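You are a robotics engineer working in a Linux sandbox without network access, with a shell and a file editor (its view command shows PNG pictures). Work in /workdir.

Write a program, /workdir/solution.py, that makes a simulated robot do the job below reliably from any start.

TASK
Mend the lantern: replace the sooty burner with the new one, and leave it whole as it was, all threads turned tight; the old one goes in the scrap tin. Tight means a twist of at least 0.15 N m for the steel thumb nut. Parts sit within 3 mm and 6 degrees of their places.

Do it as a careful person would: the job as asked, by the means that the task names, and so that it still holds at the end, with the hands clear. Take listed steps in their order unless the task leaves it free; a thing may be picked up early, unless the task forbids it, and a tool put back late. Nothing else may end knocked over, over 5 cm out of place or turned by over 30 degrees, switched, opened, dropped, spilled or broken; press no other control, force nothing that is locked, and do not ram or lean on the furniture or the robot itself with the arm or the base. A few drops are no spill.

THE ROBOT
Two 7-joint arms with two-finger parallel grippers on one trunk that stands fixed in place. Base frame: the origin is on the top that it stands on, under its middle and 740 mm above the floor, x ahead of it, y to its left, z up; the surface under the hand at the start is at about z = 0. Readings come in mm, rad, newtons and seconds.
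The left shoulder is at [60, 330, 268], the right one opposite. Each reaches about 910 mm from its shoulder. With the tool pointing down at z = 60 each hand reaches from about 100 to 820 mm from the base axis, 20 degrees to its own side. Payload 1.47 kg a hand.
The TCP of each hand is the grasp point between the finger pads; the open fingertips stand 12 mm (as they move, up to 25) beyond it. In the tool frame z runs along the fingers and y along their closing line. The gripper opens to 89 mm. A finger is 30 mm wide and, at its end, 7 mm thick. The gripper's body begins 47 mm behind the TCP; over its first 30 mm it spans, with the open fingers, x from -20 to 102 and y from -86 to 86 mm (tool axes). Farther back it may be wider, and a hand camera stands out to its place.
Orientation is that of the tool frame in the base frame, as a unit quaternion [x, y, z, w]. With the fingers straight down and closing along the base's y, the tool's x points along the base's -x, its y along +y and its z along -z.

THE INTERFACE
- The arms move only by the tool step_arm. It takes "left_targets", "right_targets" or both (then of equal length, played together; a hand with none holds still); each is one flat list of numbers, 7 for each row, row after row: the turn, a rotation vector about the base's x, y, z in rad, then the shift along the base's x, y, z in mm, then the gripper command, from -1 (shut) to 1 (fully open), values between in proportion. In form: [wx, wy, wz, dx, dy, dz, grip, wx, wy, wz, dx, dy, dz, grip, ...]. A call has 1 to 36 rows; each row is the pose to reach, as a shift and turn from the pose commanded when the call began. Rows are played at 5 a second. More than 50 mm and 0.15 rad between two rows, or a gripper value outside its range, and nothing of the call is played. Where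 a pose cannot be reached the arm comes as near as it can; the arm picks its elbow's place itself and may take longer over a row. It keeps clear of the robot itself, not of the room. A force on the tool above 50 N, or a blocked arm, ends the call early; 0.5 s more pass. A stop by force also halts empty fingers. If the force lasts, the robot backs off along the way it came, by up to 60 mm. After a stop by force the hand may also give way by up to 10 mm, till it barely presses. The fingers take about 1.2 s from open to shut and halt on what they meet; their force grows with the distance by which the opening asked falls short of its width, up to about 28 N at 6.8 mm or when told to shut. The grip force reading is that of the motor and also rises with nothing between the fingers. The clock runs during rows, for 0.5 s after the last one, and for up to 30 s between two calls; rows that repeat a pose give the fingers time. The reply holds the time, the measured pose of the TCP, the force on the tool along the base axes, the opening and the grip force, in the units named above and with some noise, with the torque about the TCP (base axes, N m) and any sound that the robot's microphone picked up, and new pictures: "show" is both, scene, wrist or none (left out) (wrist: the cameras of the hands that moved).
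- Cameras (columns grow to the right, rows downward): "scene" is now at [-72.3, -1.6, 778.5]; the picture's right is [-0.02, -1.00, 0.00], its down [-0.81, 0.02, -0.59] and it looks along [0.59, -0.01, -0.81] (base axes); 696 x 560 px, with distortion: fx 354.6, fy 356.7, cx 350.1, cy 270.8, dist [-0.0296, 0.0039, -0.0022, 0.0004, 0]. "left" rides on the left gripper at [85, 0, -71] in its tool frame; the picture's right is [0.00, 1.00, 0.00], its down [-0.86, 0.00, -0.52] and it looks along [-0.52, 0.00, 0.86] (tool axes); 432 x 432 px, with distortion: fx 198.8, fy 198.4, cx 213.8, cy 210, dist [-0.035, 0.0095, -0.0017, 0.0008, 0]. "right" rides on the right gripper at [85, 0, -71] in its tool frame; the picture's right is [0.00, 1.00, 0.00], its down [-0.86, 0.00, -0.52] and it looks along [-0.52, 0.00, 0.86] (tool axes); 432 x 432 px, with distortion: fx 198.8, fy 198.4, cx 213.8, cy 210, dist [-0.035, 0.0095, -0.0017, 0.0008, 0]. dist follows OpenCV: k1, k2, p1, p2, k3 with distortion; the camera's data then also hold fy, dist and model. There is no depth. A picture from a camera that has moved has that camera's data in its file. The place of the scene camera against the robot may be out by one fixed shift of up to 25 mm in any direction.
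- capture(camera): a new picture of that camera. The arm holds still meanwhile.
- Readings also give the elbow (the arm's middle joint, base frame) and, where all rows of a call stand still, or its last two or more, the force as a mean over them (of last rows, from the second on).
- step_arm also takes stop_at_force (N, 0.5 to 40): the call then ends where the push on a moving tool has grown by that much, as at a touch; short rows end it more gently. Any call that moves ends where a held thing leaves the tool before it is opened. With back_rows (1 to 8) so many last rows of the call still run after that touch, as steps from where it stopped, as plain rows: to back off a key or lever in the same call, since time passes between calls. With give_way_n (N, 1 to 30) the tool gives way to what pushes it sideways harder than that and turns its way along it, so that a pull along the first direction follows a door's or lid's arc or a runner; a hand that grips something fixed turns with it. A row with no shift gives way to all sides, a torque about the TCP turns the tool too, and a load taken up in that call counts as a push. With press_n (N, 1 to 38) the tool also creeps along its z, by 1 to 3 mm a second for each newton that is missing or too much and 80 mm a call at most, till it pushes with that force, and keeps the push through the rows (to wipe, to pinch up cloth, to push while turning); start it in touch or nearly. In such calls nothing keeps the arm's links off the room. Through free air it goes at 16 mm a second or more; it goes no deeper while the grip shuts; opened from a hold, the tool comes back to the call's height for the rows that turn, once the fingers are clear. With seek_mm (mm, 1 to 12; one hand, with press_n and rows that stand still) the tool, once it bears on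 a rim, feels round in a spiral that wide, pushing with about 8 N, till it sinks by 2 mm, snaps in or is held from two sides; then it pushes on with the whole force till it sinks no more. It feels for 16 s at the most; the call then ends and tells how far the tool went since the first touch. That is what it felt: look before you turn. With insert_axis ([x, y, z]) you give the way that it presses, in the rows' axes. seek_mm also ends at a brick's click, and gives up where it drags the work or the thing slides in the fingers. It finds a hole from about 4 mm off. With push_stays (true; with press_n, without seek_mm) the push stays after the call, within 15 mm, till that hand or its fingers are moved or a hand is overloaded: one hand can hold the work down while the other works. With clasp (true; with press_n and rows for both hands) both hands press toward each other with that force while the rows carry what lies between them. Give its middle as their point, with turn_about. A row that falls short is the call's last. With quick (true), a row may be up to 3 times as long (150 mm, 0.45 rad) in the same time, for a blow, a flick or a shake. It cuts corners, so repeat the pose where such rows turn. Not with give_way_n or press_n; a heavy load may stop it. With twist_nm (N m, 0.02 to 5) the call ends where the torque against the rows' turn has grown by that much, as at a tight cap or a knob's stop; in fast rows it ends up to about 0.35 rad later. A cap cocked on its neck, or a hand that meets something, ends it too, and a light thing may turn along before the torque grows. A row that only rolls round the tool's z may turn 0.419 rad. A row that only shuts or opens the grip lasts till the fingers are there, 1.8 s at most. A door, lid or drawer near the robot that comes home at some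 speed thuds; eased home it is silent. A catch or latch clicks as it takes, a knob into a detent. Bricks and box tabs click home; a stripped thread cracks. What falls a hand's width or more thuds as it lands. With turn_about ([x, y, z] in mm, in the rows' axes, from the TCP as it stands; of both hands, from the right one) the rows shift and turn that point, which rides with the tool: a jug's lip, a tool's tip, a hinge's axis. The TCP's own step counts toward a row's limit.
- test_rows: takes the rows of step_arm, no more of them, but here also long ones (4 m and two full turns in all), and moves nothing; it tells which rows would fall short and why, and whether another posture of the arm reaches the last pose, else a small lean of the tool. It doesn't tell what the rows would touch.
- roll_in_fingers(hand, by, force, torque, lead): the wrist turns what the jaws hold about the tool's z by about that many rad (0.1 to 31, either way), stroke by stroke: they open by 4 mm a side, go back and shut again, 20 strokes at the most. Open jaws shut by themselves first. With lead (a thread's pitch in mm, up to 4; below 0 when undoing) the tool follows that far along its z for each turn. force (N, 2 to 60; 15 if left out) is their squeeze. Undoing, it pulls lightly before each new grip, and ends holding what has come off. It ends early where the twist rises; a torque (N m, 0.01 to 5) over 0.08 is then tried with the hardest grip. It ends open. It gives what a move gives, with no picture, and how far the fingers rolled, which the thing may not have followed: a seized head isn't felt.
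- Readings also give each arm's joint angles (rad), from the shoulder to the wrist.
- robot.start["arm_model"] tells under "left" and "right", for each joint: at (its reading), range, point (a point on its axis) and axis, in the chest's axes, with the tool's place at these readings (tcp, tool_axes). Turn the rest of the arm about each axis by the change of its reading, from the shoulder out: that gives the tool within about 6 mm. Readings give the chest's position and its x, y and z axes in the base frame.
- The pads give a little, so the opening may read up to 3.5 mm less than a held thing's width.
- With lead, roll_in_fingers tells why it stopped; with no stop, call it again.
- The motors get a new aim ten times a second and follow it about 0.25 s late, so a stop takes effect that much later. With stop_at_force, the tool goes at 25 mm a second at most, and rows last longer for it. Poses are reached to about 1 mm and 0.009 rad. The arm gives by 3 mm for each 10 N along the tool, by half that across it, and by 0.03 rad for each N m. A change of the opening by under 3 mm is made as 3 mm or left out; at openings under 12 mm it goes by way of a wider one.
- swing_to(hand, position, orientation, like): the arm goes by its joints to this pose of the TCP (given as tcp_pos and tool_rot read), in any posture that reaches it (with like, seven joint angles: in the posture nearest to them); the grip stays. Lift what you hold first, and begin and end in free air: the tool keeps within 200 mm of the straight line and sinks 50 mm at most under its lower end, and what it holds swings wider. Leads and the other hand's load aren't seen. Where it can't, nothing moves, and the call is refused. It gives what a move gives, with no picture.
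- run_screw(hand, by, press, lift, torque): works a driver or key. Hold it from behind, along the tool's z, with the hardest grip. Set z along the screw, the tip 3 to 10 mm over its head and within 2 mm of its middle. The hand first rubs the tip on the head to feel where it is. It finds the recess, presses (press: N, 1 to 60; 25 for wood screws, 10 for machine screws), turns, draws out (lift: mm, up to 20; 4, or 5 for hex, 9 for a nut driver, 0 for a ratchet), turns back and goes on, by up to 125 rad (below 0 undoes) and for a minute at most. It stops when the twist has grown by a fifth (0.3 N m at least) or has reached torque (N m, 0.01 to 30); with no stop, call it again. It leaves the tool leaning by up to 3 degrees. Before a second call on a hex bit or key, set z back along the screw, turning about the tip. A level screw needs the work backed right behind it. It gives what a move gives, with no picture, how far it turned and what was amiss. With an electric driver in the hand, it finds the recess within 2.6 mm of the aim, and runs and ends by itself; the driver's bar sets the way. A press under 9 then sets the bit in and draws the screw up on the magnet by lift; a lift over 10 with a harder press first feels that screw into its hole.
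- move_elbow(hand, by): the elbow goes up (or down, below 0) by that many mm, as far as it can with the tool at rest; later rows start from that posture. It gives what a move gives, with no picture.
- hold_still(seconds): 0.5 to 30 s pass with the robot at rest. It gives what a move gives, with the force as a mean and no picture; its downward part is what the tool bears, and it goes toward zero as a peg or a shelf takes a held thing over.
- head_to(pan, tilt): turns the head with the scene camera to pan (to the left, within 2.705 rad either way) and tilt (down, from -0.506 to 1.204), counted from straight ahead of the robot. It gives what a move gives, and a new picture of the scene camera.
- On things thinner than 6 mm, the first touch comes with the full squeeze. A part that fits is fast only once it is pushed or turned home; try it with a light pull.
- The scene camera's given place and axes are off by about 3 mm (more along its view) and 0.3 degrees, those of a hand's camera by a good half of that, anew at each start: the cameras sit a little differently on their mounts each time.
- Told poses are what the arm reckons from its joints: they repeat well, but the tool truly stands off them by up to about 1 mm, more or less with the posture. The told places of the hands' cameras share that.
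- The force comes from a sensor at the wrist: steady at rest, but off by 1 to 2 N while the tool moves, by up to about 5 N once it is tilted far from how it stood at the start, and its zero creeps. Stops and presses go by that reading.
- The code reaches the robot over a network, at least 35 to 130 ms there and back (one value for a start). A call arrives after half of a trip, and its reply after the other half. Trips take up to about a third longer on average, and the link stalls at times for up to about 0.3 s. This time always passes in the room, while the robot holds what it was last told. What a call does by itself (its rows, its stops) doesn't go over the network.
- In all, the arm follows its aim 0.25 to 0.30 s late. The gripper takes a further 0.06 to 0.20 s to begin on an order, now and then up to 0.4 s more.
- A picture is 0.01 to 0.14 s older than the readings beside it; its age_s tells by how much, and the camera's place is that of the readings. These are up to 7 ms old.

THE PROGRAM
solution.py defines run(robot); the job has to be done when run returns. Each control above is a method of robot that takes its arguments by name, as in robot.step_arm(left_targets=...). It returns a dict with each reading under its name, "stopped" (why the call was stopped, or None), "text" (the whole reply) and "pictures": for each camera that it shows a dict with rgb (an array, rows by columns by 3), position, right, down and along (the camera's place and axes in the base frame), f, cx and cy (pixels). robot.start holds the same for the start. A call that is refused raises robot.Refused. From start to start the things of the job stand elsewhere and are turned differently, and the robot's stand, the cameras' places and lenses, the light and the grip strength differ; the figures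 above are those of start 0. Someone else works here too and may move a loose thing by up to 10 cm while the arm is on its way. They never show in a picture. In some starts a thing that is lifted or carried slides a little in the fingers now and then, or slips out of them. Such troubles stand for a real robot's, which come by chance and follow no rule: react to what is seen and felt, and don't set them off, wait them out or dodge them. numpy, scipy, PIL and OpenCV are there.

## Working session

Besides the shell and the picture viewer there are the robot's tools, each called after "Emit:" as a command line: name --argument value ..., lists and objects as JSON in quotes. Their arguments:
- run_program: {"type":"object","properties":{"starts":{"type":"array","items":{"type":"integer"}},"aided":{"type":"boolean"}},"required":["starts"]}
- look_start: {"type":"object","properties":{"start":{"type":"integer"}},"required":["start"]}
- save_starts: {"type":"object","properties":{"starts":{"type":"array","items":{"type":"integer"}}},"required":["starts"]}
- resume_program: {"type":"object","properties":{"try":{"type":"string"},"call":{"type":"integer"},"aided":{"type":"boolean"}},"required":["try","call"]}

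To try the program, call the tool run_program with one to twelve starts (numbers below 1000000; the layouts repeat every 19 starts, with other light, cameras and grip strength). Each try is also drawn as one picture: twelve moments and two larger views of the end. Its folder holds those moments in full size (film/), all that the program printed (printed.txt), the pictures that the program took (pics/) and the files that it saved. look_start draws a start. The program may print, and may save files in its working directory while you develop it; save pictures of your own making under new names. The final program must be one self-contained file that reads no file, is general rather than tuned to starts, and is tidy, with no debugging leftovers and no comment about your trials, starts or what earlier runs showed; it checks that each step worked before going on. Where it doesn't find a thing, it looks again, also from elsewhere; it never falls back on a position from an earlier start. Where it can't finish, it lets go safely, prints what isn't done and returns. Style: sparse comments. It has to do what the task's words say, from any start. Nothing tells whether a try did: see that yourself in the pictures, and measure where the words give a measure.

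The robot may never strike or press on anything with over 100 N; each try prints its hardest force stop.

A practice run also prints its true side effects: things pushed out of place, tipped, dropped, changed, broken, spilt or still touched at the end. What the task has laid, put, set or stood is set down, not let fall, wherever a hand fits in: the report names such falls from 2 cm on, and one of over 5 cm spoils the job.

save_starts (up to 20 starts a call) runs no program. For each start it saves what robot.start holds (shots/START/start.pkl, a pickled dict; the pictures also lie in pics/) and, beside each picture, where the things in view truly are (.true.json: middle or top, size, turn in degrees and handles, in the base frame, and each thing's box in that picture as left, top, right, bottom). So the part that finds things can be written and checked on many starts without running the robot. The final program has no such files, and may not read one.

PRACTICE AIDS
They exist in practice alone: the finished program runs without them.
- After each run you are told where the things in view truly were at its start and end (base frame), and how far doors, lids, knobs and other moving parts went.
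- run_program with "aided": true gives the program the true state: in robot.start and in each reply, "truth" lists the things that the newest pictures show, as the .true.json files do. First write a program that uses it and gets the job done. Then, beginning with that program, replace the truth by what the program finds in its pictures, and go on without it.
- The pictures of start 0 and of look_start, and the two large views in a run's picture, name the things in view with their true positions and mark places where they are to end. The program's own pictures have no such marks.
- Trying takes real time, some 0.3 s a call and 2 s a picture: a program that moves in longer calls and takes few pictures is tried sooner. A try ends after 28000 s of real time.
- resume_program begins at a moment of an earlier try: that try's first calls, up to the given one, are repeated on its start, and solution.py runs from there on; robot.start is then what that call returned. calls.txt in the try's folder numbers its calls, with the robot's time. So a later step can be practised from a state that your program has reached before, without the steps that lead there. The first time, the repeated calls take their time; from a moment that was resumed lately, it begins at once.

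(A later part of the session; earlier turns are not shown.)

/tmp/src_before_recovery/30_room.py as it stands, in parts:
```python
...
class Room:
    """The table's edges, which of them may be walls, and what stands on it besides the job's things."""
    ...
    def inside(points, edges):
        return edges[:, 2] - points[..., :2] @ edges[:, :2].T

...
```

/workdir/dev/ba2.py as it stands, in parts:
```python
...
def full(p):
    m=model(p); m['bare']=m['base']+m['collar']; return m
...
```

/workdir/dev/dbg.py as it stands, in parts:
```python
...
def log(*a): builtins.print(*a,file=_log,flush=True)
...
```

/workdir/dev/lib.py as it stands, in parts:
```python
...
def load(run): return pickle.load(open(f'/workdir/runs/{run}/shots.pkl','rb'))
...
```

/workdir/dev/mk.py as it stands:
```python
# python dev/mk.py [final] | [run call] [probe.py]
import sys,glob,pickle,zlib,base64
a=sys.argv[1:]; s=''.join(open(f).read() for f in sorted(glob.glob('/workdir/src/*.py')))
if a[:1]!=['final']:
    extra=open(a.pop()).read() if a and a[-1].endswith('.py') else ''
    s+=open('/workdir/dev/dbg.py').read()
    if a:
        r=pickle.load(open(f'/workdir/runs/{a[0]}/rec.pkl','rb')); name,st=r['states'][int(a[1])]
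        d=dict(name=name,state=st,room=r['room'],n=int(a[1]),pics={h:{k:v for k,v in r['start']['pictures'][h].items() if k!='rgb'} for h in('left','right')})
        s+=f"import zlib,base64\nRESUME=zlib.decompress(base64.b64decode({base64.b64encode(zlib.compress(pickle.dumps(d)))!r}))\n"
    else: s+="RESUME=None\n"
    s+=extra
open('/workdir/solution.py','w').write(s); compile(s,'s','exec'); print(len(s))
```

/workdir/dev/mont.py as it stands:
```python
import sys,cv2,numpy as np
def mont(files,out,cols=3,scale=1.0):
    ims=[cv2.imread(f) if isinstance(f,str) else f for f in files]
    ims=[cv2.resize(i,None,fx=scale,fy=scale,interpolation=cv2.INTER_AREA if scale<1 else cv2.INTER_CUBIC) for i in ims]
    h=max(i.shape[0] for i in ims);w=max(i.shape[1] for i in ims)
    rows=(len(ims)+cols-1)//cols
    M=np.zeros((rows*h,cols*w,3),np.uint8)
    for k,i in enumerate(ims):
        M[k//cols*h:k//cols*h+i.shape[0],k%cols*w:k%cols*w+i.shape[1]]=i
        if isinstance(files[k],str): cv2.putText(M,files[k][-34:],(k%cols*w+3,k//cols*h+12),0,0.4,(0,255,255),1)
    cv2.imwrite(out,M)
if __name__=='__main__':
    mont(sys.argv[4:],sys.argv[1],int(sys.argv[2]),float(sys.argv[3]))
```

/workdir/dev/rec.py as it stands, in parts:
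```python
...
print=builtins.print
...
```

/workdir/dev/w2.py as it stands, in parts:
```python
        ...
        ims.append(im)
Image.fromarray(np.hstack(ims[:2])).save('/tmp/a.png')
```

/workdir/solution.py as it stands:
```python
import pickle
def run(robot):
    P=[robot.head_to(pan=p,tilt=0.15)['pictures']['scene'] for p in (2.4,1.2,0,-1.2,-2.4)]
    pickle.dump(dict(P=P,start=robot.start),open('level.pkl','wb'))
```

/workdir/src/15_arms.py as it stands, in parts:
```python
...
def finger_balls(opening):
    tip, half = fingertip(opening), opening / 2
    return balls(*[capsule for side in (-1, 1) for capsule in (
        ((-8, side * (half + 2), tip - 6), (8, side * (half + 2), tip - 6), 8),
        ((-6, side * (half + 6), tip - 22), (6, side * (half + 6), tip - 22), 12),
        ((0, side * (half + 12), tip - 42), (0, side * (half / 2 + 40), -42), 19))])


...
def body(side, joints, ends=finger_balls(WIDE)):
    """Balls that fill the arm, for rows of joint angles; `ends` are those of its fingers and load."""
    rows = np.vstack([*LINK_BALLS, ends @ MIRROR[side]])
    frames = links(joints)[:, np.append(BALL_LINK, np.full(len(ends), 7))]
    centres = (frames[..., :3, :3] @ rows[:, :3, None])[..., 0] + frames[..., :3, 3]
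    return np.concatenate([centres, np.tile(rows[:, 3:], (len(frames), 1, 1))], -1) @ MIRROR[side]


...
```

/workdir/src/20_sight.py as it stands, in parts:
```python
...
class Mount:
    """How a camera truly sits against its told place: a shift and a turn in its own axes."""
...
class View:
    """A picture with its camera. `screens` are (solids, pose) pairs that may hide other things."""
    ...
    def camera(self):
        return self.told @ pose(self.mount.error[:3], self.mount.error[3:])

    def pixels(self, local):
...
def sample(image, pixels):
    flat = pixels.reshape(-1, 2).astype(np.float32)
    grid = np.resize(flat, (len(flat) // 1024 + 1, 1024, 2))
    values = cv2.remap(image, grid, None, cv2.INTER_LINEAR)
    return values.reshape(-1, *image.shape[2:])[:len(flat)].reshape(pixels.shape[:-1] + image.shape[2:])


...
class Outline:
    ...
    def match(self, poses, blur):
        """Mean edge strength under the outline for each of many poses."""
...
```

Emit:
run_program --starts '[0,1,2,3,4,5,6,7,8,9]' --aided true

```text
start 0: the program ran to its end; ended at 10 s after 5 calls; force stops 0; side effects: none; picture: runs/030_start0/film.png
truly, at the start (base frame, mm): lantern base middle [647.0, 75.0, 84.0], turned -151.0 degrees; new burner middle [400.0, -20.0, 21.0], turned 110.0 degrees; lantern globe middle [647.0, 75.0, 100.0], turned -151.0 degrees; lantern hood middle [647.0, 75.0, 178.0], turned -151.0 degrees; steel thumb nut middle [693.0, 100.0, 163.0], turned -151.0 degrees; steel thumb nut middle [602.0, 50.0, 163.0], turned -151.0 degrees; sooty burner middle [644.0, 80.0, 57.0], turned -151.0 degrees; lan scrap top [268.0, 45.0, 4.0], turned -172.0 degrees; scrap tin middle [268.0, 45.0, 14.0], turned -172.0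 degrees
truly, at the end (base frame, mm): lantern base middle [647.0, 75.0, 84.0], turned -151.0 degrees; new burner middle [400.0, -20.0, 21.0], turned 110.0 degrees; lantern globe middle [647.0, 75.0, 100.0], turned -151.0 degrees; lantern hood middle [647.0, 75.0, 178.0], turned -151.0 degrees; steel thumb nut middle [693.0, 100.0, 163.0], turned -151.0 degrees; steel thumb nut middle [602.0, 50.0, 163.0], turned -151.0 degrees; sooty burner middle [644.0, 80.0, 57.0], turned -151.0 degrees; lan scrap top [268.0, 45.0, 4.0], turned -172.0 degrees; scrap tin middle [268.0, 45.0, 14.0], turned -172.0 degrees

start 1: the program ran to its end; ended at 11 s after 5 calls; force stops 0; side effects: none; picture: runs/030_start1/film.png
truly, at the start (base frame, mm): lantern base middle [330.0, 72.0, 84.0], turned -134.0 degrees; new burner middle [128.0, 25.0, 21.0], turned -80.0 degrees; lantern globe middle [330.0, 72.0, 100.0], turned -134.0 degrees; lantern hood middle [330.0, 72.0, 178.0], turned -134.0 degrees; steel thumb nut middle [366.0, 110.0, 163.0], turned -134.0 degrees; steel thumb nut middle [294.0, 35.0, 163.0], turned -134.0 degrees; sooty burner middle [325.0, 77.0, 57.0], turned -134.0 degrees; lan scrap top [66.0, -136.0, 4.0], turned -148.0 degrees; lantern leaflet middle [608.0, 4.0, 133.0], turned -138.0 degrees
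truly, at the end (base frame, mm): lantern base middle [330.0, 72.0, 84.0], turned -134.0 degrees; new burner middle [128.0, 25.0, 21.0], turned -80.0 degrees; lantern globe middle [330.0, 72.0, 100.0], turned -134.0 degrees; lantern hood middle [330.0, 72.0, 178.0], turned -134.0 degrees; steel thumb nut middle [366.0, 110.0, 163.0], turned -134.0 degrees; steel thumb nut middle [294.0, 35.0, 163.0], turned -134.0 degrees; sooty burner middle [325.0, 77.0, 57.0], turned -134.0 degrees; lantern leaflet middle [608.0, 4.0, 133.0], turned -138.0 degrees

start 2: the program ran to its end; ended at 10 s after 5 calls; force stops 0; side effects: none; picture: runs/030_start2/film.png
truly, at the start (base frame, mm): lantern base middle [684.0, 33.0, 84.0], turned -131.0 degrees; new burner middle [445.0, -33.0, 21.0], turned -134.0 degrees; lantern globe middle [684.0, 33.0, 100.0], turned -131.0 degrees; lantern hood middle [684.0, 33.0, 178.0], turned -131.0 degrees; steel thumb nut middle [718.0, 72.0, 163.0], turned -131.0 degrees; steel thumb nut middle [650.0, -7.0, 163.0], turned -131.0 degrees; sooty burner middle [679.0, 37.0, 57.0], turned -131.0 degrees; lan scrap top [297.0, 103.0, 4.0], turned 149.0 degrees; scrap tin middle [297.0, 103.0, 14.0], turned 149.0 degrees; lantern leaflet middle [752.0, -297.0, 133.0], turned 168.0 degrees
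truly, at the end (base frame, mm): lantern base middle [684.0, 33.0, 84.0], turned -131.0 degrees; new burner middle [445.0, -33.0, 21.0], turned -134.0 degrees; lantern globe middle [684.0, 33.0, 100.0], turned -131.0 degrees; lantern hood middle [684.0, 33.0, 178.0], turned -131.0 degrees; steel thumb nut middle [718.0, 72.0, 163.0], turned -131.0 degrees; steel thumb nut middle [650.0, -7.0, 163.0], turned -131.0 degrees; sooty burner middle [679.0, 37.0, 57.0], turned -131.0 degrees; lan scrap top [297.0, 103.0, 4.0], turned 149.0 degrees; scrap tin middle [297.0, 103.0, 14.0], turned 149.0 degrees; lantern leaflet middle [752.0, -297.0, 133.0], turned 168.0 degrees

start 3: the program ran to its end; ended at 10 s after 5 calls; force stops 0; side effects: none; picture: runs/030_start3/film.png
truly, at the start (base frame, mm): lantern base middle [38.0, 187.0, 84.0], turned -101.0 degrees; new burner middle [212.0, 52.0, 21.0], turned 144.0 degrees; lantern globe middle [38.0, 187.0, 100.0], turned -101.0 degrees; lantern hood middle [38.0, 187.0, 178.0], turned -101.0 degrees; steel thumb nut middle [48.0, 238.0, 163.0], turned -101.0 degrees; steel thumb nut middle [28.0, 136.0, 163.0], turned -101.0 degrees; sooty burner middle [32.0, 189.0, 57.0], turned -101.0 degrees; lan scrap top [83.0, -143.0, 4.0], turned -105.0 degrees; lantern leaflet middle [350.0, 487.0, 133.0], turned -88.0 degrees
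truly, at the end (base frame, mm): new burner middle [212.0, 52.0, 21.0], turned 144.0 degrees; lantern leaflet middle [350.0, 487.0, 133.0], turned -88.0 degrees

start 4: the program ran to its end; ended at 10 s after 5 calls; force stops 0; side effects: none; picture: runs/030_start4/film.png
truly, at the start (base frame, mm): lantern base middle [170.0, 116.0, 84.0], turned -90.0 degrees; new burner middle [132.0, -17.0, 21.0], turned -7.0 degrees; lantern globe middle [170.0, 116.0, 100.0], turned -90.0 degrees; lantern hood middle [170.0, 116.0, 178.0], turned -90.0 degrees; steel thumb nut middle [171.0, 168.0, 163.0], turned -90.0 degrees; steel thumb nut middle [170.0, 64.0, 163.0], turned -90.0 degrees; sooty burner middle [164.0, 116.0, 57.0], turned -90.0 degrees; lan scrap top [315.0, -247.0, 4.0], turned -98.0 degrees; lantern leaflet middle [514.0, 283.0, 133.0], turned -97.0 degrees; scrap tin middle [315.0, -247.0, 14.0], turned -98.0 degrees
truly, at the end (base frame, mm): lantern base middle [170.0, 116.0, 84.0], turned -90.0 degrees; lantern globe middle [170.0, 116.0, 100.0], turned -90.0 degrees; lantern hood middle [170.0, 116.0, 178.0], turned -90.0 degrees; steel thumb nut middle [171.0, 168.0, 163.0], turned -90.0 degrees; sooty burner middle [164.0, 116.0, 57.0], turned -90.0 degrees; lan scrap top [315.0, -247.0, 4.0], turned -98.0 degrees; lantern leaflet middle [514.0, 283.0, 133.0], turned -97.0 degrees; scrap tin middle [315.0, -247.0, 14.0], turned -98.0 degrees

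start 5: the program ran to its end; ended at 10 s after 5 calls; force stops 0; side effects: none; picture: runs/030_start5/film.png
truly, at the start (base frame, mm): lantern base middle [191.0, 174.0, 84.0], turned -104.0 degrees; new burner middle [373.0, -96.0, 21.0], turned 145.0 degrees; lantern globe middle [191.0, 174.0, 100.0], turned -104.0 degrees; lantern hood middle [191.0, 174.0, 178.0], turned -104.0 degrees; steel thumb nut middle [204.0, 224.0, 163.0], turned -104.0 degrees; steel thumb nut middle [179.0, 123.0, 163.0], turned -104.0 degrees; sooty burner middle [185.0, 175.0, 57.0], turned -104.0 degrees; lan scrap top [218.0, -68.0, 4.0], turned -69.0 degrees; lantern leaflet middle [525.0, 373.0, 133.0], turned -99.0 degrees; scrap tin middle [218.0, -68.0, 14.0], turned -69.0 degrees
truly, at the end (base frame, mm): lantern base middle [191.0, 174.0, 84.0], turned -104.0 degrees; new burner middle [373.0, -96.0, 21.0], turned 145.0 degrees; lantern globe middle [191.0, 174.0, 100.0], turned -104.0 degrees; lantern hood middle [191.0, 174.0, 178.0], turned -104.0 degrees; steel thumb nut middle [204.0, 224.0, 163.0], turned -104.0 degrees; steel thumb nut middle [179.0, 123.0, 163.0], turned -104.0 degrees; sooty burner middle [185.0, 175.0, 57.0], turned -104.0 degrees; lan scrap top [218.0, -68.0, 4.0], turned -69.0 degrees; lantern leaflet middle [525.0, 373.0, 133.0], turned -99.0 degrees; scrap tin middle [218.0, -68.0, 14.0], turned -69.0 degrees

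start 6: the program ran to its end; ended at 10 s after 5 calls; force stops 0; side effects: none; picture: runs/030_start6/film.png
truly, at the start (base frame, mm): lantern base middle [100.0, 151.0, 84.0], turned -124.0 degrees; new burner middle [386.0, -63.0, 21.0], turned 87.0 degrees; lantern globe middle [100.0, 151.0, 100.0], turned -124.0 degrees; lantern hood middle [100.0, 151.0, 178.0], turned -124.0 degrees; steel thumb nut middle [129.0, 194.0, 163.0], turned -124.0 degrees; steel thumb nut middle [71.0, 108.0, 163.0], turned -124.0 degrees; sooty burner middle [95.0, 155.0, 57.0], turned -124.0 degrees; lan scrap top [218.0, -80.0, 4.0], turned -67.0 degrees; lantern leaflet middle [447.0, 440.0, 133.0], turned -89.0 degrees; scrap tin middle [218.0, -80.0, 14.0], turned -67.0 degrees
truly, at the end (base frame, mm): lantern base middle [100.0, 151.0, 84.0], turned -124.0 degrees; new burner middle [386.0, -63.0, 21.0], turned 87.0 degrees; lan scrap top [218.0, -80.0, 4.0], turned -67.0 degrees; lantern leaflet middle [447.0, 440.0, 133.0], turned -89.0 degrees; scrap tin middle [218.0, -80.0, 14.0], turned -67.0 degrees

start 7: the program ran to its end; ended at 10 s after 5 calls; force stops 0; side effects: none; picture: runs/030_start7/film.png
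truly, at the start (base frame, mm): lantern base middle [620.0, -7.0, 84.0], turned -158.0 degrees; new burner middle [569.0, 137.0, 21.0], turned 82.0 degrees; lantern globe middle [620.0, -7.0, 100.0], turned -158.0 degrees; lantern hood middle [620.0, -7.0, 178.0], turned -158.0 degrees; steel thumb nut middle [668.0, 12.0, 163.0], turned -158.0 degrees; steel thumb nut middle [571.0, -26.0, 163.0], turned -158.0 degrees; sooty burner middle [617.0, -1.0, 57.0], turned -158.0 degrees; lan scrap top [401.0, 13.0, 4.0], turned 12.0 degrees; scrap tin middle [401.0, 13.0, 14.0], turned 12.0 degrees
truly, at the end (base frame, mm): lantern base middle [620.0, -7.0, 84.0], turned -158.0 degrees; new burner middle [569.0, 137.0, 21.0], turned 82.0 degrees; lantern globe middle [620.0, -7.0, 100.0], turned -158.0 degrees; lantern hood middle [620.0, -7.0, 178.0], turned -158.0 degrees; steel thumb nut middle [668.0, 12.0, 163.0], turned -158.0 degrees; steel thumb nut middle [571.0, -26.0, 163.0], turned -158.0 degrees; sooty burner middle [617.0, -1.0, 57.0], turned -158.0 degrees; lan scrap top [401.0, 13.0, 4.0], turned 12.0 degrees; scrap tin middle [401.0, 13.0, 14.0], turned 12.0 degrees

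start 8: the program ran to its end; ended at 10 s after 5 calls; force stops 0; side effects: none; picture: runs/030_start8/film.png
truly, at the start (base frame, mm): lantern base middle [234.0, 402.0, 84.0], turned -111.0 degrees; new burner middle [222.0, 235.0, 21.0], turned -176.0 degrees; lantern globe middle [234.0, 402.0, 100.0], turned -111.0 degrees; lantern hood middle [234.0, 402.0, 178.0], turned -111.0 degrees; steel thumb nut middle [253.0, 450.0, 163.0], turned -111.0 degrees; steel thumb nut middle [215.0, 354.0, 163.0], turned -111.0 degrees; sooty burner middle [228.0, 404.0, 57.0], turned -111.0 degrees; lan scrap top [34.0, 141.0, 4.0], turned -146.0 degrees
truly, at the end (base frame, mm): lantern base middle [234.0, 402.0, 84.0], turned -111.0 degrees; new burner middle [222.0, 235.0, 21.0], turned -176.0 degrees; lantern globe middle [234.0, 402.0, 100.0], turned -111.0 degrees; lantern hood middle [234.0, 402.0, 178.0], turned -111.0 degrees; steel thumb nut middle [253.0, 450.0, 163.0], turned -111.0 degrees; steel thumb nut middle [215.0, 354.0, 163.0], turned -111.0 degrees; sooty burner middle [228.0, 404.0, 57.0], turned -111.0 degrees

start 9: the program ran to its end; ended at 10 s after 5 calls; force stops 0; side effects: none; picture: runs/030_start9/film.png
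truly, at the start (base frame, mm): lantern base middle [250.0, 345.0, 84.0], turned -43.0 degrees; new burner middle [232.0, 142.0, 21.0], turned 87.0 degrees; lantern globe middle [250.0, 345.0, 100.0], turned -43.0 degrees; lantern hood middle [250.0, 345.0, 178.0], turned -43.0 degrees; steel thumb nut middle [212.0, 381.0, 163.0], turned -43.0 degrees; steel thumb nut middle [288.0, 310.0, 163.0], turned -43.0 degrees; sooty burner middle [245.0, 341.0, 57.0], turned -43.0 degrees; lan scrap top [157.0, -8.0, 4.0], turned -147.0 degrees; scrap tin middle [157.0, -8.0, 14.0], turned -147.0 degrees
truly, at the end (base frame, mm): lantern base middle [250.0, 345.0, 84.0], turned -43.0 degrees; new burner middle [232.0, 142.0, 21.0], turned 87.0 degrees; lantern globe middle [250.0, 345.0, 100.0], turned -43.0 degrees; lantern hood middle [250.0, 345.0, 178.0], turned -43.0 degrees; steel thumb nut middle [212.0, 381.0, 163.0], turned -43.0 degrees; steel thumb nut middle [288.0, 310.0, 163.0], turned -43.0 degrees; sooty burner middle [245.0, 341.0, 57.0], turned -43.0 degrees; lan scrap top [157.0, -8.0, 4.0], turned -147.0 degrees; scrap tin middle [157.0, -8.0, 14.0], turned -147.0 degrees
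```

Emit:
run_program --starts '[10,11,12,13,14,15,16,17,18]' --aided true

```text
start 10: the program ran to its end; ended at 10 s after 5 calls; force stops 0; side effects: none; picture: runs/031_start10/film.png
truly, at the start (base frame, mm): lantern base middle [356.0, 72.0, 84.0], turned -168.0 degrees; new burner middle [215.0, 160.0, 21.0], turned 82.0 degrees; lantern globe middle [356.0, 72.0, 100.0], turned -168.0 degrees; lantern hood middle [356.0, 72.0, 178.0], turned -168.0 degrees; steel thumb nut middle [407.0, 83.0, 163.0], turned -168.0 degrees; steel thumb nut middle [305.0, 62.0, 163.0], turned -168.0 degrees; sooty burner middle [355.0, 78.0, 57.0], turned -168.0 degrees; lan scrap top [169.0, -47.0, 4.0], turned -113.0 degrees; scrap tin middle [169.0, -47.0, 14.0], turned -113.0 degrees
truly, at the end (base frame, mm): lantern base middle [356.0, 72.0, 84.0], turned -168.0 degrees; new burner middle [215.0, 160.0, 21.0], turned 82.0 degrees; lantern globe middle [356.0, 72.0, 100.0], turned -168.0 degrees; lantern hood middle [356.0, 72.0, 178.0], turned -168.0 degrees; steel thumb nut middle [407.0, 83.0, 163.0], turned -168.0 degrees; steel thumb nut middle [305.0, 62.0, 163.0], turned -168.0 degrees; sooty burner middle [355.0, 78.0, 57.0], turned -168.0 degrees; lan scrap top [169.0, -47.0, 4.0], turned -113.0 degrees; scrap tin middle [169.0, -47.0, 14.0], turned -113.0 degrees

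start 11: the program ran to its end; ended at 10 s after 5 calls; force stops 0; side effects: none; picture: runs/031_start11/film.png
truly, at the start (base frame, mm): lantern base middle [194.0, -78.0, 84.0], turned 58.0 degrees; new burner middle [-88.0, -97.0, 21.0], turned -164.0 degrees; lantern globe middle [194.0, -78.0, 100.0], turned 58.0 degrees; lantern hood middle [194.0, -78.0, 178.0], turned 58.0 degrees; steel thumb nut middle [167.0, -122.0, 163.0], turned 58.0 degrees; steel thumb nut middle [222.0, -34.0, 163.0], turned 58.0 degrees; sooty burner middle [200.0, -81.0, 57.0], turned 58.0 degrees; lan scrap top [89.0, 82.0, 4.0], turned 124.0 degrees
truly, at the end (base frame, mm): lantern base middle [194.0, -78.0, 84.0], turned 58.0 degrees; lantern globe middle [194.0, -78.0, 100.0], turned 58.0 degrees; sooty burner middle [200.0, -81.0, 57.0], turned 58.0 degrees

start 12: the program ran to its end; ended at 10 s after 5 calls; force stops 0; side effects: none; picture: runs/031_start12/film.png
truly, at the start (base frame, mm): lantern base middle [291.0, 74.0, 84.0], turned -139.0 degrees; new burner middle [140.0, 188.0, 21.0], turned -114.0 degrees; lantern globe middle [291.0, 74.0, 100.0], turned -139.0 degrees; lantern hood middle [291.0, 74.0, 178.0], turned -139.0 degrees; steel thumb nut middle [330.0, 108.0, 163.0], turned -139.0 degrees; steel thumb nut middle [252.0, 40.0, 163.0], turned -139.0 degrees; sooty burner middle [287.0, 79.0, 57.0], turned -139.0 degrees; lan scrap top [95.0, -116.0, 4.0], turned -170.0 degrees; lantern leaflet middle [599.0, 292.0, 133.0], turned -145.0 degrees
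truly, at the end (base frame, mm): lantern base middle [291.0, 74.0, 84.0], turned -139.0 degrees; new burner middle [140.0, 188.0, 21.0], turned -114.0 degrees; lantern globe middle [291.0, 74.0, 100.0], turned -139.0 degrees; lantern hood middle [291.0, 74.0, 178.0], turned -139.0 degrees; steel thumb nut middle [330.0, 108.0, 163.0], turned -139.0 degrees; steel thumb nut middle [252.0, 40.0, 163.0], turned -139.0 degrees; sooty burner middle [287.0, 79.0, 57.0], turned -139.0 degrees; lan scrap top [95.0, -116.0, 4.0], turned -170.0 degrees; lantern leaflet middle [599.0, 292.0, 133.0], turned -145.0 degrees

start 13: the program ran to its end; ended at 11 s after 5 calls; force stops 0; side effects: none; picture: runs/031_start13/film.png
truly, at the start (base frame, mm): lantern base middle [110.0, 185.0, 84.0], turned -88.0 degrees; new burner middle [199.0, 44.0, 21.0], turned -164.0 degrees; lantern globe middle [110.0, 185.0, 100.0], turned -88.0 degrees; lantern hood middle [110.0, 185.0, 178.0], turned -88.0 degrees; steel thumb nut middle [109.0, 237.0, 163.0], turned -88.0 degrees; steel thumb nut middle [112.0, 133.0, 163.0], turned -88.0 degrees; sooty burner middle [104.0, 184.0, 57.0], turned -88.0 degrees; lan scrap top [377.0, -139.0, 4.0], turned -53.0 degrees; lantern leaflet middle [467.0, 521.0, 133.0], turned -80.0 degrees; scrap tin middle [377.0, -139.0, 14.0], turned -53.0 degrees
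truly, at the end (base frame, mm): lantern base middle [110.0, 185.0, 84.0], turned -88.0 degrees; new burner middle [199.0, 44.0, 21.0], turned -164.0 degrees; lantern globe middle [110.0, 185.0, 100.0], turned -88.0 degrees; sooty burner middle [104.0, 184.0, 57.0], turned -88.0 degrees; lan scrap top [377.0, -139.0, 4.0], turned -53.0 degrees; lantern leaflet middle [467.0, 521.0, 133.0], turned -80.0 degrees; scrap tin middle [377.0, -139.0, 14.0], turned -53.0 degrees

start 14: the program ran to its end; ended at 10 s after 5 calls; force stops 0; side effects: none; picture: runs/031_start14/film.png
truly, at the start (base frame, mm): lantern base middle [600.0, -11.0, 84.0], turned -166.0 degrees; new burner middle [400.0, 50.0, 21.0], turned 64.0 degrees; lantern globe middle [600.0, -11.0, 100.0], turned -166.0 degrees; lantern hood middle [600.0, -11.0, 178.0], turned -166.0 degrees; steel thumb nut middle [650.0, 2.0, 163.0], turned -166.0 degrees; steel thumb nut middle [550.0, -24.0, 163.0], turned -166.0 degrees; sooty burner middle [599.0, -5.0, 57.0], turned -166.0 degrees; lan scrap top [392.0, -108.0, 4.0], turned -177.0 degrees; scrap tin middle [392.0, -108.0, 14.0], turned -177.0 degrees
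truly, at the end (base frame, mm): lantern base middle [600.0, -11.0, 84.0], turned -166.0 degrees; new burner middle [400.0, 50.0, 21.0], turned 64.0 degrees; lantern globe middle [600.0, -11.0, 100.0], turned -166.0 degrees; lantern hood middle [600.0, -11.0, 178.0], turned -166.0 degrees; steel thumb nut middle [650.0, 2.0, 163.0], turned -166.0 degrees; steel thumb nut middle [550.0, -24.0, 163.0], turned -166.0 degrees; sooty burner middle [599.0, -5.0, 57.0], turned -166.0 degrees; lan scrap top [392.0, -108.0, 4.0], turned -177.0 degrees; scrap tin middle [392.0, -108.0, 14.0], turned -177.0 degrees

start 15: the program ran to its end; ended at 11 s after 5 calls; force stops 0; side effects: none; picture: runs/031_start15/film.png
truly, at the start (base frame, mm): lantern base middle [345.0, -16.0, 84.0], turned 65.0 degrees; new burner middle [100.0, -71.0, 21.0], turned -100.0 degrees; lantern globe middle [345.0, -16.0, 100.0], turned 65.0 degrees; lantern hood middle [345.0, -16.0, 178.0], turned 65.0 degrees; steel thumb nut middle [323.0, -63.0, 163.0], turned 65.0 degrees; steel thumb nut middle [367.0, 32.0, 163.0], turned 65.0 degrees; sooty burner middle [350.0, -18.0, 57.0], turned 65.0 degrees; lan scrap top [160.0, 56.0, 4.0], turned 125.0 degrees; lantern leaflet middle [336.0, -479.0, 133.0], turned 115.0 degrees
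truly, at the end (base frame, mm): lantern base middle [345.0, -16.0, 84.0], turned 65.0 degrees; new burner middle [100.0, -71.0, 21.0], turned -100.0 degrees; lantern globe middle [345.0, -16.0, 100.0], turned 65.0 degrees; lantern hood middle [345.0, -16.0, 178.0], turned 65.0 degrees; steel thumb nut middle [323.0, -63.0, 163.0], turned 65.0 degrees; steel thumb nut middle [367.0, 32.0, 163.0], turned 65.0 degrees; sooty burner middle [350.0, -18.0, 57.0], turned 65.0 degrees; lan scrap top [160.0, 56.0, 4.0], turned 125.0 degrees; lantern leaflet middle [336.0, -479.0, 133.0], turned 115.0 degrees

start 16: the program ran to its end; ended at 10 s after 5 calls; force stops 0; side effects: none; picture: runs/031_start16/film.png
truly, at the start (base frame, mm): lantern base middle [595.0, 88.0, 84.0], turned 173.0 degrees; new burner middle [389.0, 55.0, 21.0], turned -162.0 degrees; lantern globe middle [595.0, 88.0, 100.0], turned 173.0 degrees; lantern hood middle [595.0, 88.0, 178.0], turned 173.0 degrees; steel thumb nut middle [647.0, 82.0, 163.0], turned 173.0 degrees; steel thumb nut middle [543.0, 94.0, 163.0], turned 173.0 degrees; sooty burner middle [596.0, 94.0, 57.0], turned 173.0 degrees; lan scrap top [359.0, -103.0, 4.0], turned -172.0 degrees; scrap tin middle [359.0, -103.0, 14.0], turned -172.0 degrees
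truly, at the end (base frame, mm): lantern base middle [595.0, 88.0, 84.0], turned 173.0 degrees; new burner middle [389.0, 55.0, 21.0], turned -162.0 degrees; lantern globe middle [595.0, 88.0, 100.0], turned 173.0 degrees; lantern hood middle [595.0, 88.0, 178.0], turned 173.0 degrees; steel thumb nut middle [647.0, 82.0, 163.0], turned 173.0 degrees; steel thumb nut middle [543.0, 94.0, 163.0], turned 173.0 degrees; sooty burner middle [596.0, 94.0, 57.0], turned 173.0 degrees; lan scrap top [359.0, -103.0, 4.0], turned -172.0 degrees; scrap tin middle [359.0, -103.0, 14.0], turned -172.0 degrees

start 17: the program ran to its end; ended at 10 s after 5 calls; force stops 0; side effects: none; picture: runs/031_start17/film.png
truly, at the start (base frame, mm): lantern base middle [506.0, -82.0, 84.0], turned 179.0 degrees; new burner middle [489.0, 98.0, 21.0], turned -136.0 degrees; lantern globe middle [506.0, -82.0, 100.0], turned 179.0 degrees; lantern hood middle [506.0, -82.0, 178.0], turned 179.0 degrees; steel thumb nut middle [558.0, -83.0, 163.0], turned 179.0 degrees; steel thumb nut middle [454.0, -81.0, 163.0], turned 179.0 degrees; sooty burner middle [506.0, -75.0, 57.0], turned 179.0 degrees; lan scrap top [300.0, 37.0, 4.0], turned -158.0 degrees; scrap tin middle [300.0, 37.0, 14.0], turned -158.0 degrees
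truly, at the end (base frame, mm): lantern base middle [506.0, -82.0, 84.0], turned 179.0 degrees; new burner middle [489.0, 98.0, 21.0], turned -136.0 degrees; lantern globe middle [506.0, -82.0, 100.0], turned 179.0 degrees; lantern hood middle [506.0, -82.0, 178.0], turned 179.0 degrees; steel thumb nut middle [558.0, -83.0, 163.0], turned 179.0 degrees; steel thumb nut middle [454.0, -81.0, 163.0], turned 179.0 degrees; sooty burner middle [506.0, -75.0, 57.0], turned 179.0 degrees; lan scrap top [300.0, 37.0, 4.0], turned -158.0 degrees; scrap tin middle [300.0, 37.0, 14.0], turned -158.0 degrees

start 18: the program ran to its end; ended at 10 s after 5 calls; force stops 0; side effects: none; picture: runs/031_start18/film.png
truly, at the start (base frame, mm): lantern base middle [234.0, 222.0, 84.0], turned -56.0 degrees; new burner middle [219.0, -9.0, 21.0], turned -150.0 degrees; lantern globe middle [234.0, 222.0, 100.0], turned -56.0 degrees; lantern hood middle [234.0, 222.0, 178.0], turned -56.0 degrees; steel thumb nut middle [205.0, 265.0, 163.0], turned -56.0 degrees; steel thumb nut middle [264.0, 179.0, 163.0], turned -56.0 degrees; sooty burner middle [229.0, 218.0, 57.0], turned -56.0 degrees; lan scrap top [335.0, -222.0, 4.0], turned -101.0 degrees; lantern leaflet middle [561.0, 251.0, 133.0], turned -102.0 degrees
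truly, at the end (base frame, mm): lantern base middle [234.0, 222.0, 84.0], turned -56.0 degrees; new burner middle [219.0, -9.0, 21.0], turned -150.0 degrees; lantern globe middle [234.0, 222.0, 100.0], turned -56.0 degrees; lantern hood middle [234.0, 222.0, 178.0], turned -56.0 degrees; steel thumb nut middle [205.0, 265.0, 163.0], turned -56.0 degrees; steel thumb nut middle [264.0, 179.0, 163.0], turned -56.0 degrees; sooty burner middle [229.0, 218.0, 57.0], turned -56.0 degrees; lan scrap top [335.0, -222.0, 4.0], turned -101.0 degrees; lantern leaflet middle [561.0, 251.0, 133.0], turned -102.0 degrees
```

```bash
cd /workdir/dev; cat > w4.py <<'E'
from rec import *
def pano(i):
    d=pickle.load(open(f'/workdir/runs/0{30 if i<10 else 31}_start{i}/level.pkl','rb'))
    az=np.linspace(np.pi,-np.pi,960); h=np.linspace(0.5,-0.9,214); A,H=np.meshgrid(az,h)
    out=np.zeros((*A.shape,3),np.uint8)
    for p,pan in zip(d['P'],(2.4,1.2,0,-1.2,-2.4)):
        v=View(p,Mount(1,1)); D=np.stack([np.cos(A),np.sin(A),H],-1)
        px=v.pixels(D@v.camera[:3,:3]); m=abs(A-pan)<=(0.75 if abs(pan)>2 else 0.6)
        out[m]=sample(v.rgb,px)[m][:,::-1]
    cv2.putText(out,str(i),(3,20),0,0.7,(0,255,255),2)
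    return out
mont([pano(i) for i in range(10)],'/tmp/a.png',2); mont([pano(i) for i in range(10,19)],'/tmp/b.png',2)
E
python w4.py
```

```text
(no output)
```

View /tmp/a.png

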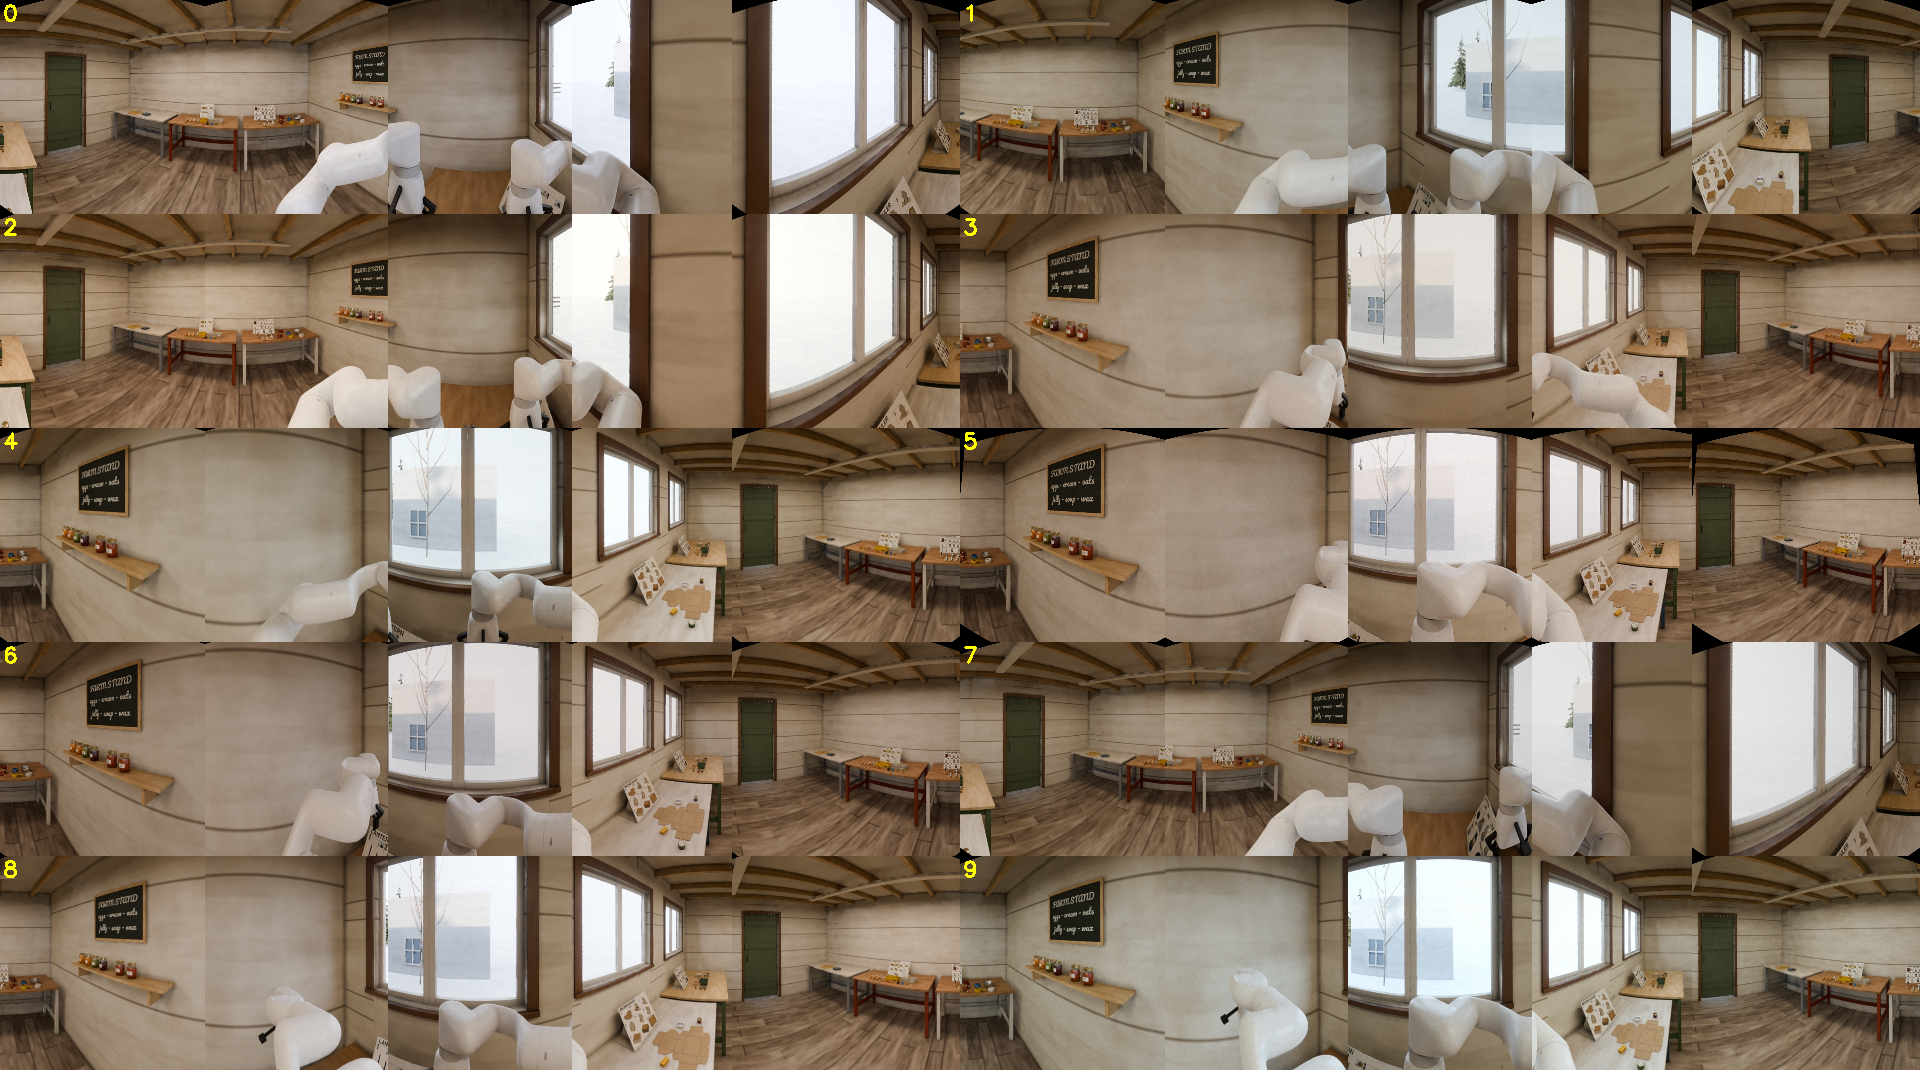

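View /tmp/b.png

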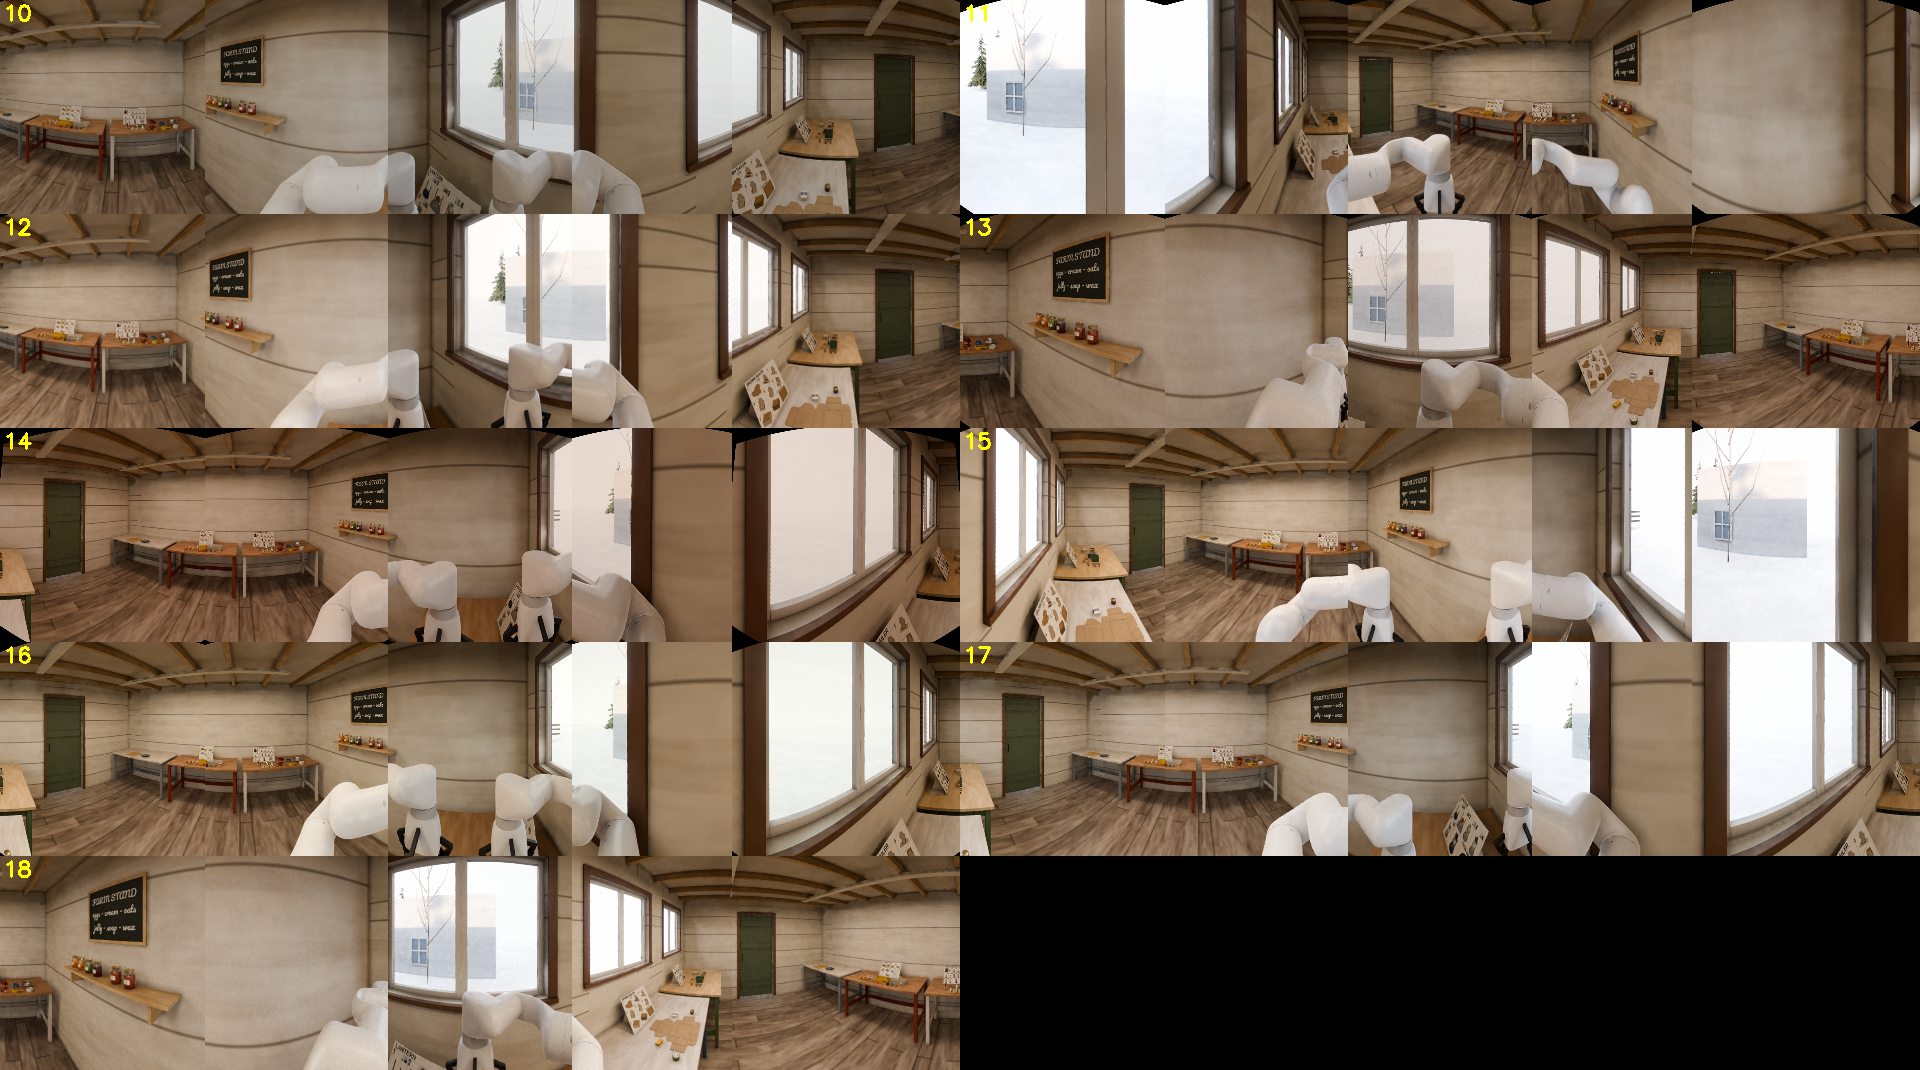

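```bash
cd /workdir/dev
cat > w5.py <<'E'
from rec import *
import re
for run in sorted(glob.glob('/workdir/runs/02[579]*')):
    try: d=pickle.load(open(run+'/rec.pkl','rb'))
    except Exception: continue
    E=d['room']['edges']; i=int(run.split('start')[1])%19
    Q={h[0]:np.array(d['start'][h+'_joint angles']) for h in HANDS}; best=np.full(4,999.); info=['']*4
    L=np.append(BALL_LINK,np.full(len(finger_balls(WIDE)),8))
    st=np.min([(Room.inside(b,E)-b[:,3:])[L>1].min(0) for b in [body(h,Q[h[0]])[0] for h in HANDS]],0)
    lines=open(run+'/log.txt').read().split('\n')
    for k,ln in enumerate(lines):
        m=re.match(r'(\d+) \S+ swing (\w) .* w \S+ (\[.*?\])',ln)
        if not m: continue
        h={'l':'left','r':'right'}[m[2]]; q=np.array(eval(m[3])); b=body(h,np.linspace(Q[m[2]],q,12))[:,L>1]; Q[m[2]]=q
        D=Room.inside(b,E)-b[...,3:]
        if 'leant' in lines[k+1]:
            j=np.unravel_index(D[-1].argmin(),D[-1].shape); print('    LEANT',m[1],D[-1].min(0).round(),'link',L[L>1][j[0]],b[-1,j[0]].round(),lines[k+1][-30:]); continue
        for e in range(4):
            if D[...,e].min()<best[e]:
                j=np.unravel_index(D[...,e].argmin(),D.shape[:2]); best[e]=D[...,e].min(); info[e]=f'{best[e]:.0f}({h[0]}{L[L>1][j[1]]} z{b[j][2]:.0f})'
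    W=d['room']['walls']
    print(run[-12:],i,'size',E[0,2]+E[2,2],E[1,2]+E[3,2],' '.join(f"[{np.degrees(np.arctan2(e[1],e[0])):.0f} {e[2]:.0f} st{st[k]:.0f} {info[k]}]" for k,e in enumerate(E) if any((e==w).all() for w in W) and best[k]<130))
E
python w5.py
```

```text
s/025_start0 0 size 1185.0 895.0 [-90 475 st48 45(r4 z623)]
/025_start11 11 size 1445.0 930.0 [46 645 st248 78(l8 z431)] [136 450 st231 87(l4 z540)]
/025_start17 17 size 1190.0 910.0 [-90 485 st56 56(r4 z558)]
s/025_start3 3 size 910.0 1410.0 [0 680 st250 81(l7 z434)] [90 875 st275 62(l7 z472)] [180 230 st130 58(r4 z503)]
027_start191 1 size 1410.0 915.0 [-136 430 st144 67(r4 z539)] [-46 630 st232 121(r8 z432)]
027_start192 2 size 1190.0 905.0 [-90 480 st51 51(r4 z565)]
027_start194 4 size 905.0 1410.0 [0 675 st146 76(l8 z162)] [180 230 st145 57(l3 z496)] [-90 640 st269 77(r8 z431)]
027_start195 5 size 905.0 1405.0 [-90 585 st217 113(r8 z432)]
027_start196 6 size 920.0 1410.0 [90 820 st360 59(l7 z517)] [-90 590 st165 95(r4 z603)]
027_start197 7 size 1190.0 905.0 [-90 480 st48 48(r4 z560)]
027_start198 8 size 905.0 1410.0 [0 675 st146 113(r7 z329)] [90 975 st163 91(l7 z471)] [180 230 st182 59(l4 z505)]
027_start199 9 size 915.0 1420.0 [90 870 st58 58(l8 z412)] [-90 550 st180 79(r8 z432)]
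027_start200 10 size 1415.0 915.0 [-46 580 st179 105(r8 z434)]
027_start202 12 size 1405.0 910.0 [134 380 st32 32(l3 z501)] [-136 435 st157 95(r3 z499)] [-46 530 st135 37(r4 z517)]
027_start203 13 size 1425.0 940.0 [89 880 st266 57(l7 z489)] [-91 545 st174 78(r8 z432)]
027_start204 14 size 1185.0 895.0 [-90 475 st38 38(r4 z557)]
029_start228 0 size 1190.0 905.0 [-90 485 st60 57(r4 z617)]
    LEANT 513 [605. 496.  35.  45.] link 2 [  -4. -283.  373.   51.] leant on something, up to 23 N
    LEANT 514 [747. 265.  31.  83.] link 2 [  -8. -304.  377.   51.]  leant on something, up to 6 N
    LEANT 528 [605. 495.  40.  53.] link 2 [  -3. -355.  477.   47.] leant on something, up to 22 N
029_start230 2 size 1190.0 900.0 [-90 480 st54 46(r4 z563)]
029_start231 3 size 910.0 1400.0 [0 680 st233 61(l8 z220)] [180 230 st130 57(r3 z496)]
029_start235 7 size 1190.0 905.0 [-90 480 st47 47(r4 z559)]
029_start236 8 size 915.0 1415.0 [0 680 st295 65(l7 z471)] [90 970 st158 86(l7 z472)] [180 235 st183 65(l4 z507)]
029_start237 9 size 905.0 1410.0 [90 870 st58 58(l8 z418)] [-90 540 st163 98(r4 z552)]
029_start239 11 size 1405.0 905.0 [44 635 st262 50(l7 z472)] [134 435 st190 59(l4 z517)]
029_start242 14 size 1190.0 905.0 [-90 485 st51 51(r4 z558)]
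    LEANT 24 [351. 505.  60. 526.] link 3 [  18. -483.  520.   52.] leant on something, up to 22 N
    LEANT 25 [346. 508.  60. 528.] link 3 [  16. -481.  521.   52.] leant on something, up to 28 N
    LEANT 26 [342. 513.  60. 529.] link 3 [  14. -480.  521.   52.] leant on something, up to 29 N
    LEANT 27 [335. 521.  59. 533.] link 3 [  10. -477.  522.   52.] leant on something, up to 42 N
    LEANT 28 [333. 523.  68. 518.] link 3 [  28. -482.  522.   52.] leant on something, up to 33 N
    LEANT 29 [314. 584.  53. 549.] link 3 [  -8. -467.  523.   52.] leant on something, up to 39 N
029_start243 15 size 915.0 1410.0 [44 480 st38 38(l5 z638)] [134 440 st92 91(l3 z499)] [-136 435 st87 63(r4 z535)]
029_start244 16 size 1190.0 890.0 [-90 475 st45 45(r4 z564)]
029_start245 17 size 1190.0 910.0 [-90 485 st54 54(r4 z559)]
029_start246 18 size 920.0 1415.0 [-90 590 st202 118(r8 z432)]
```

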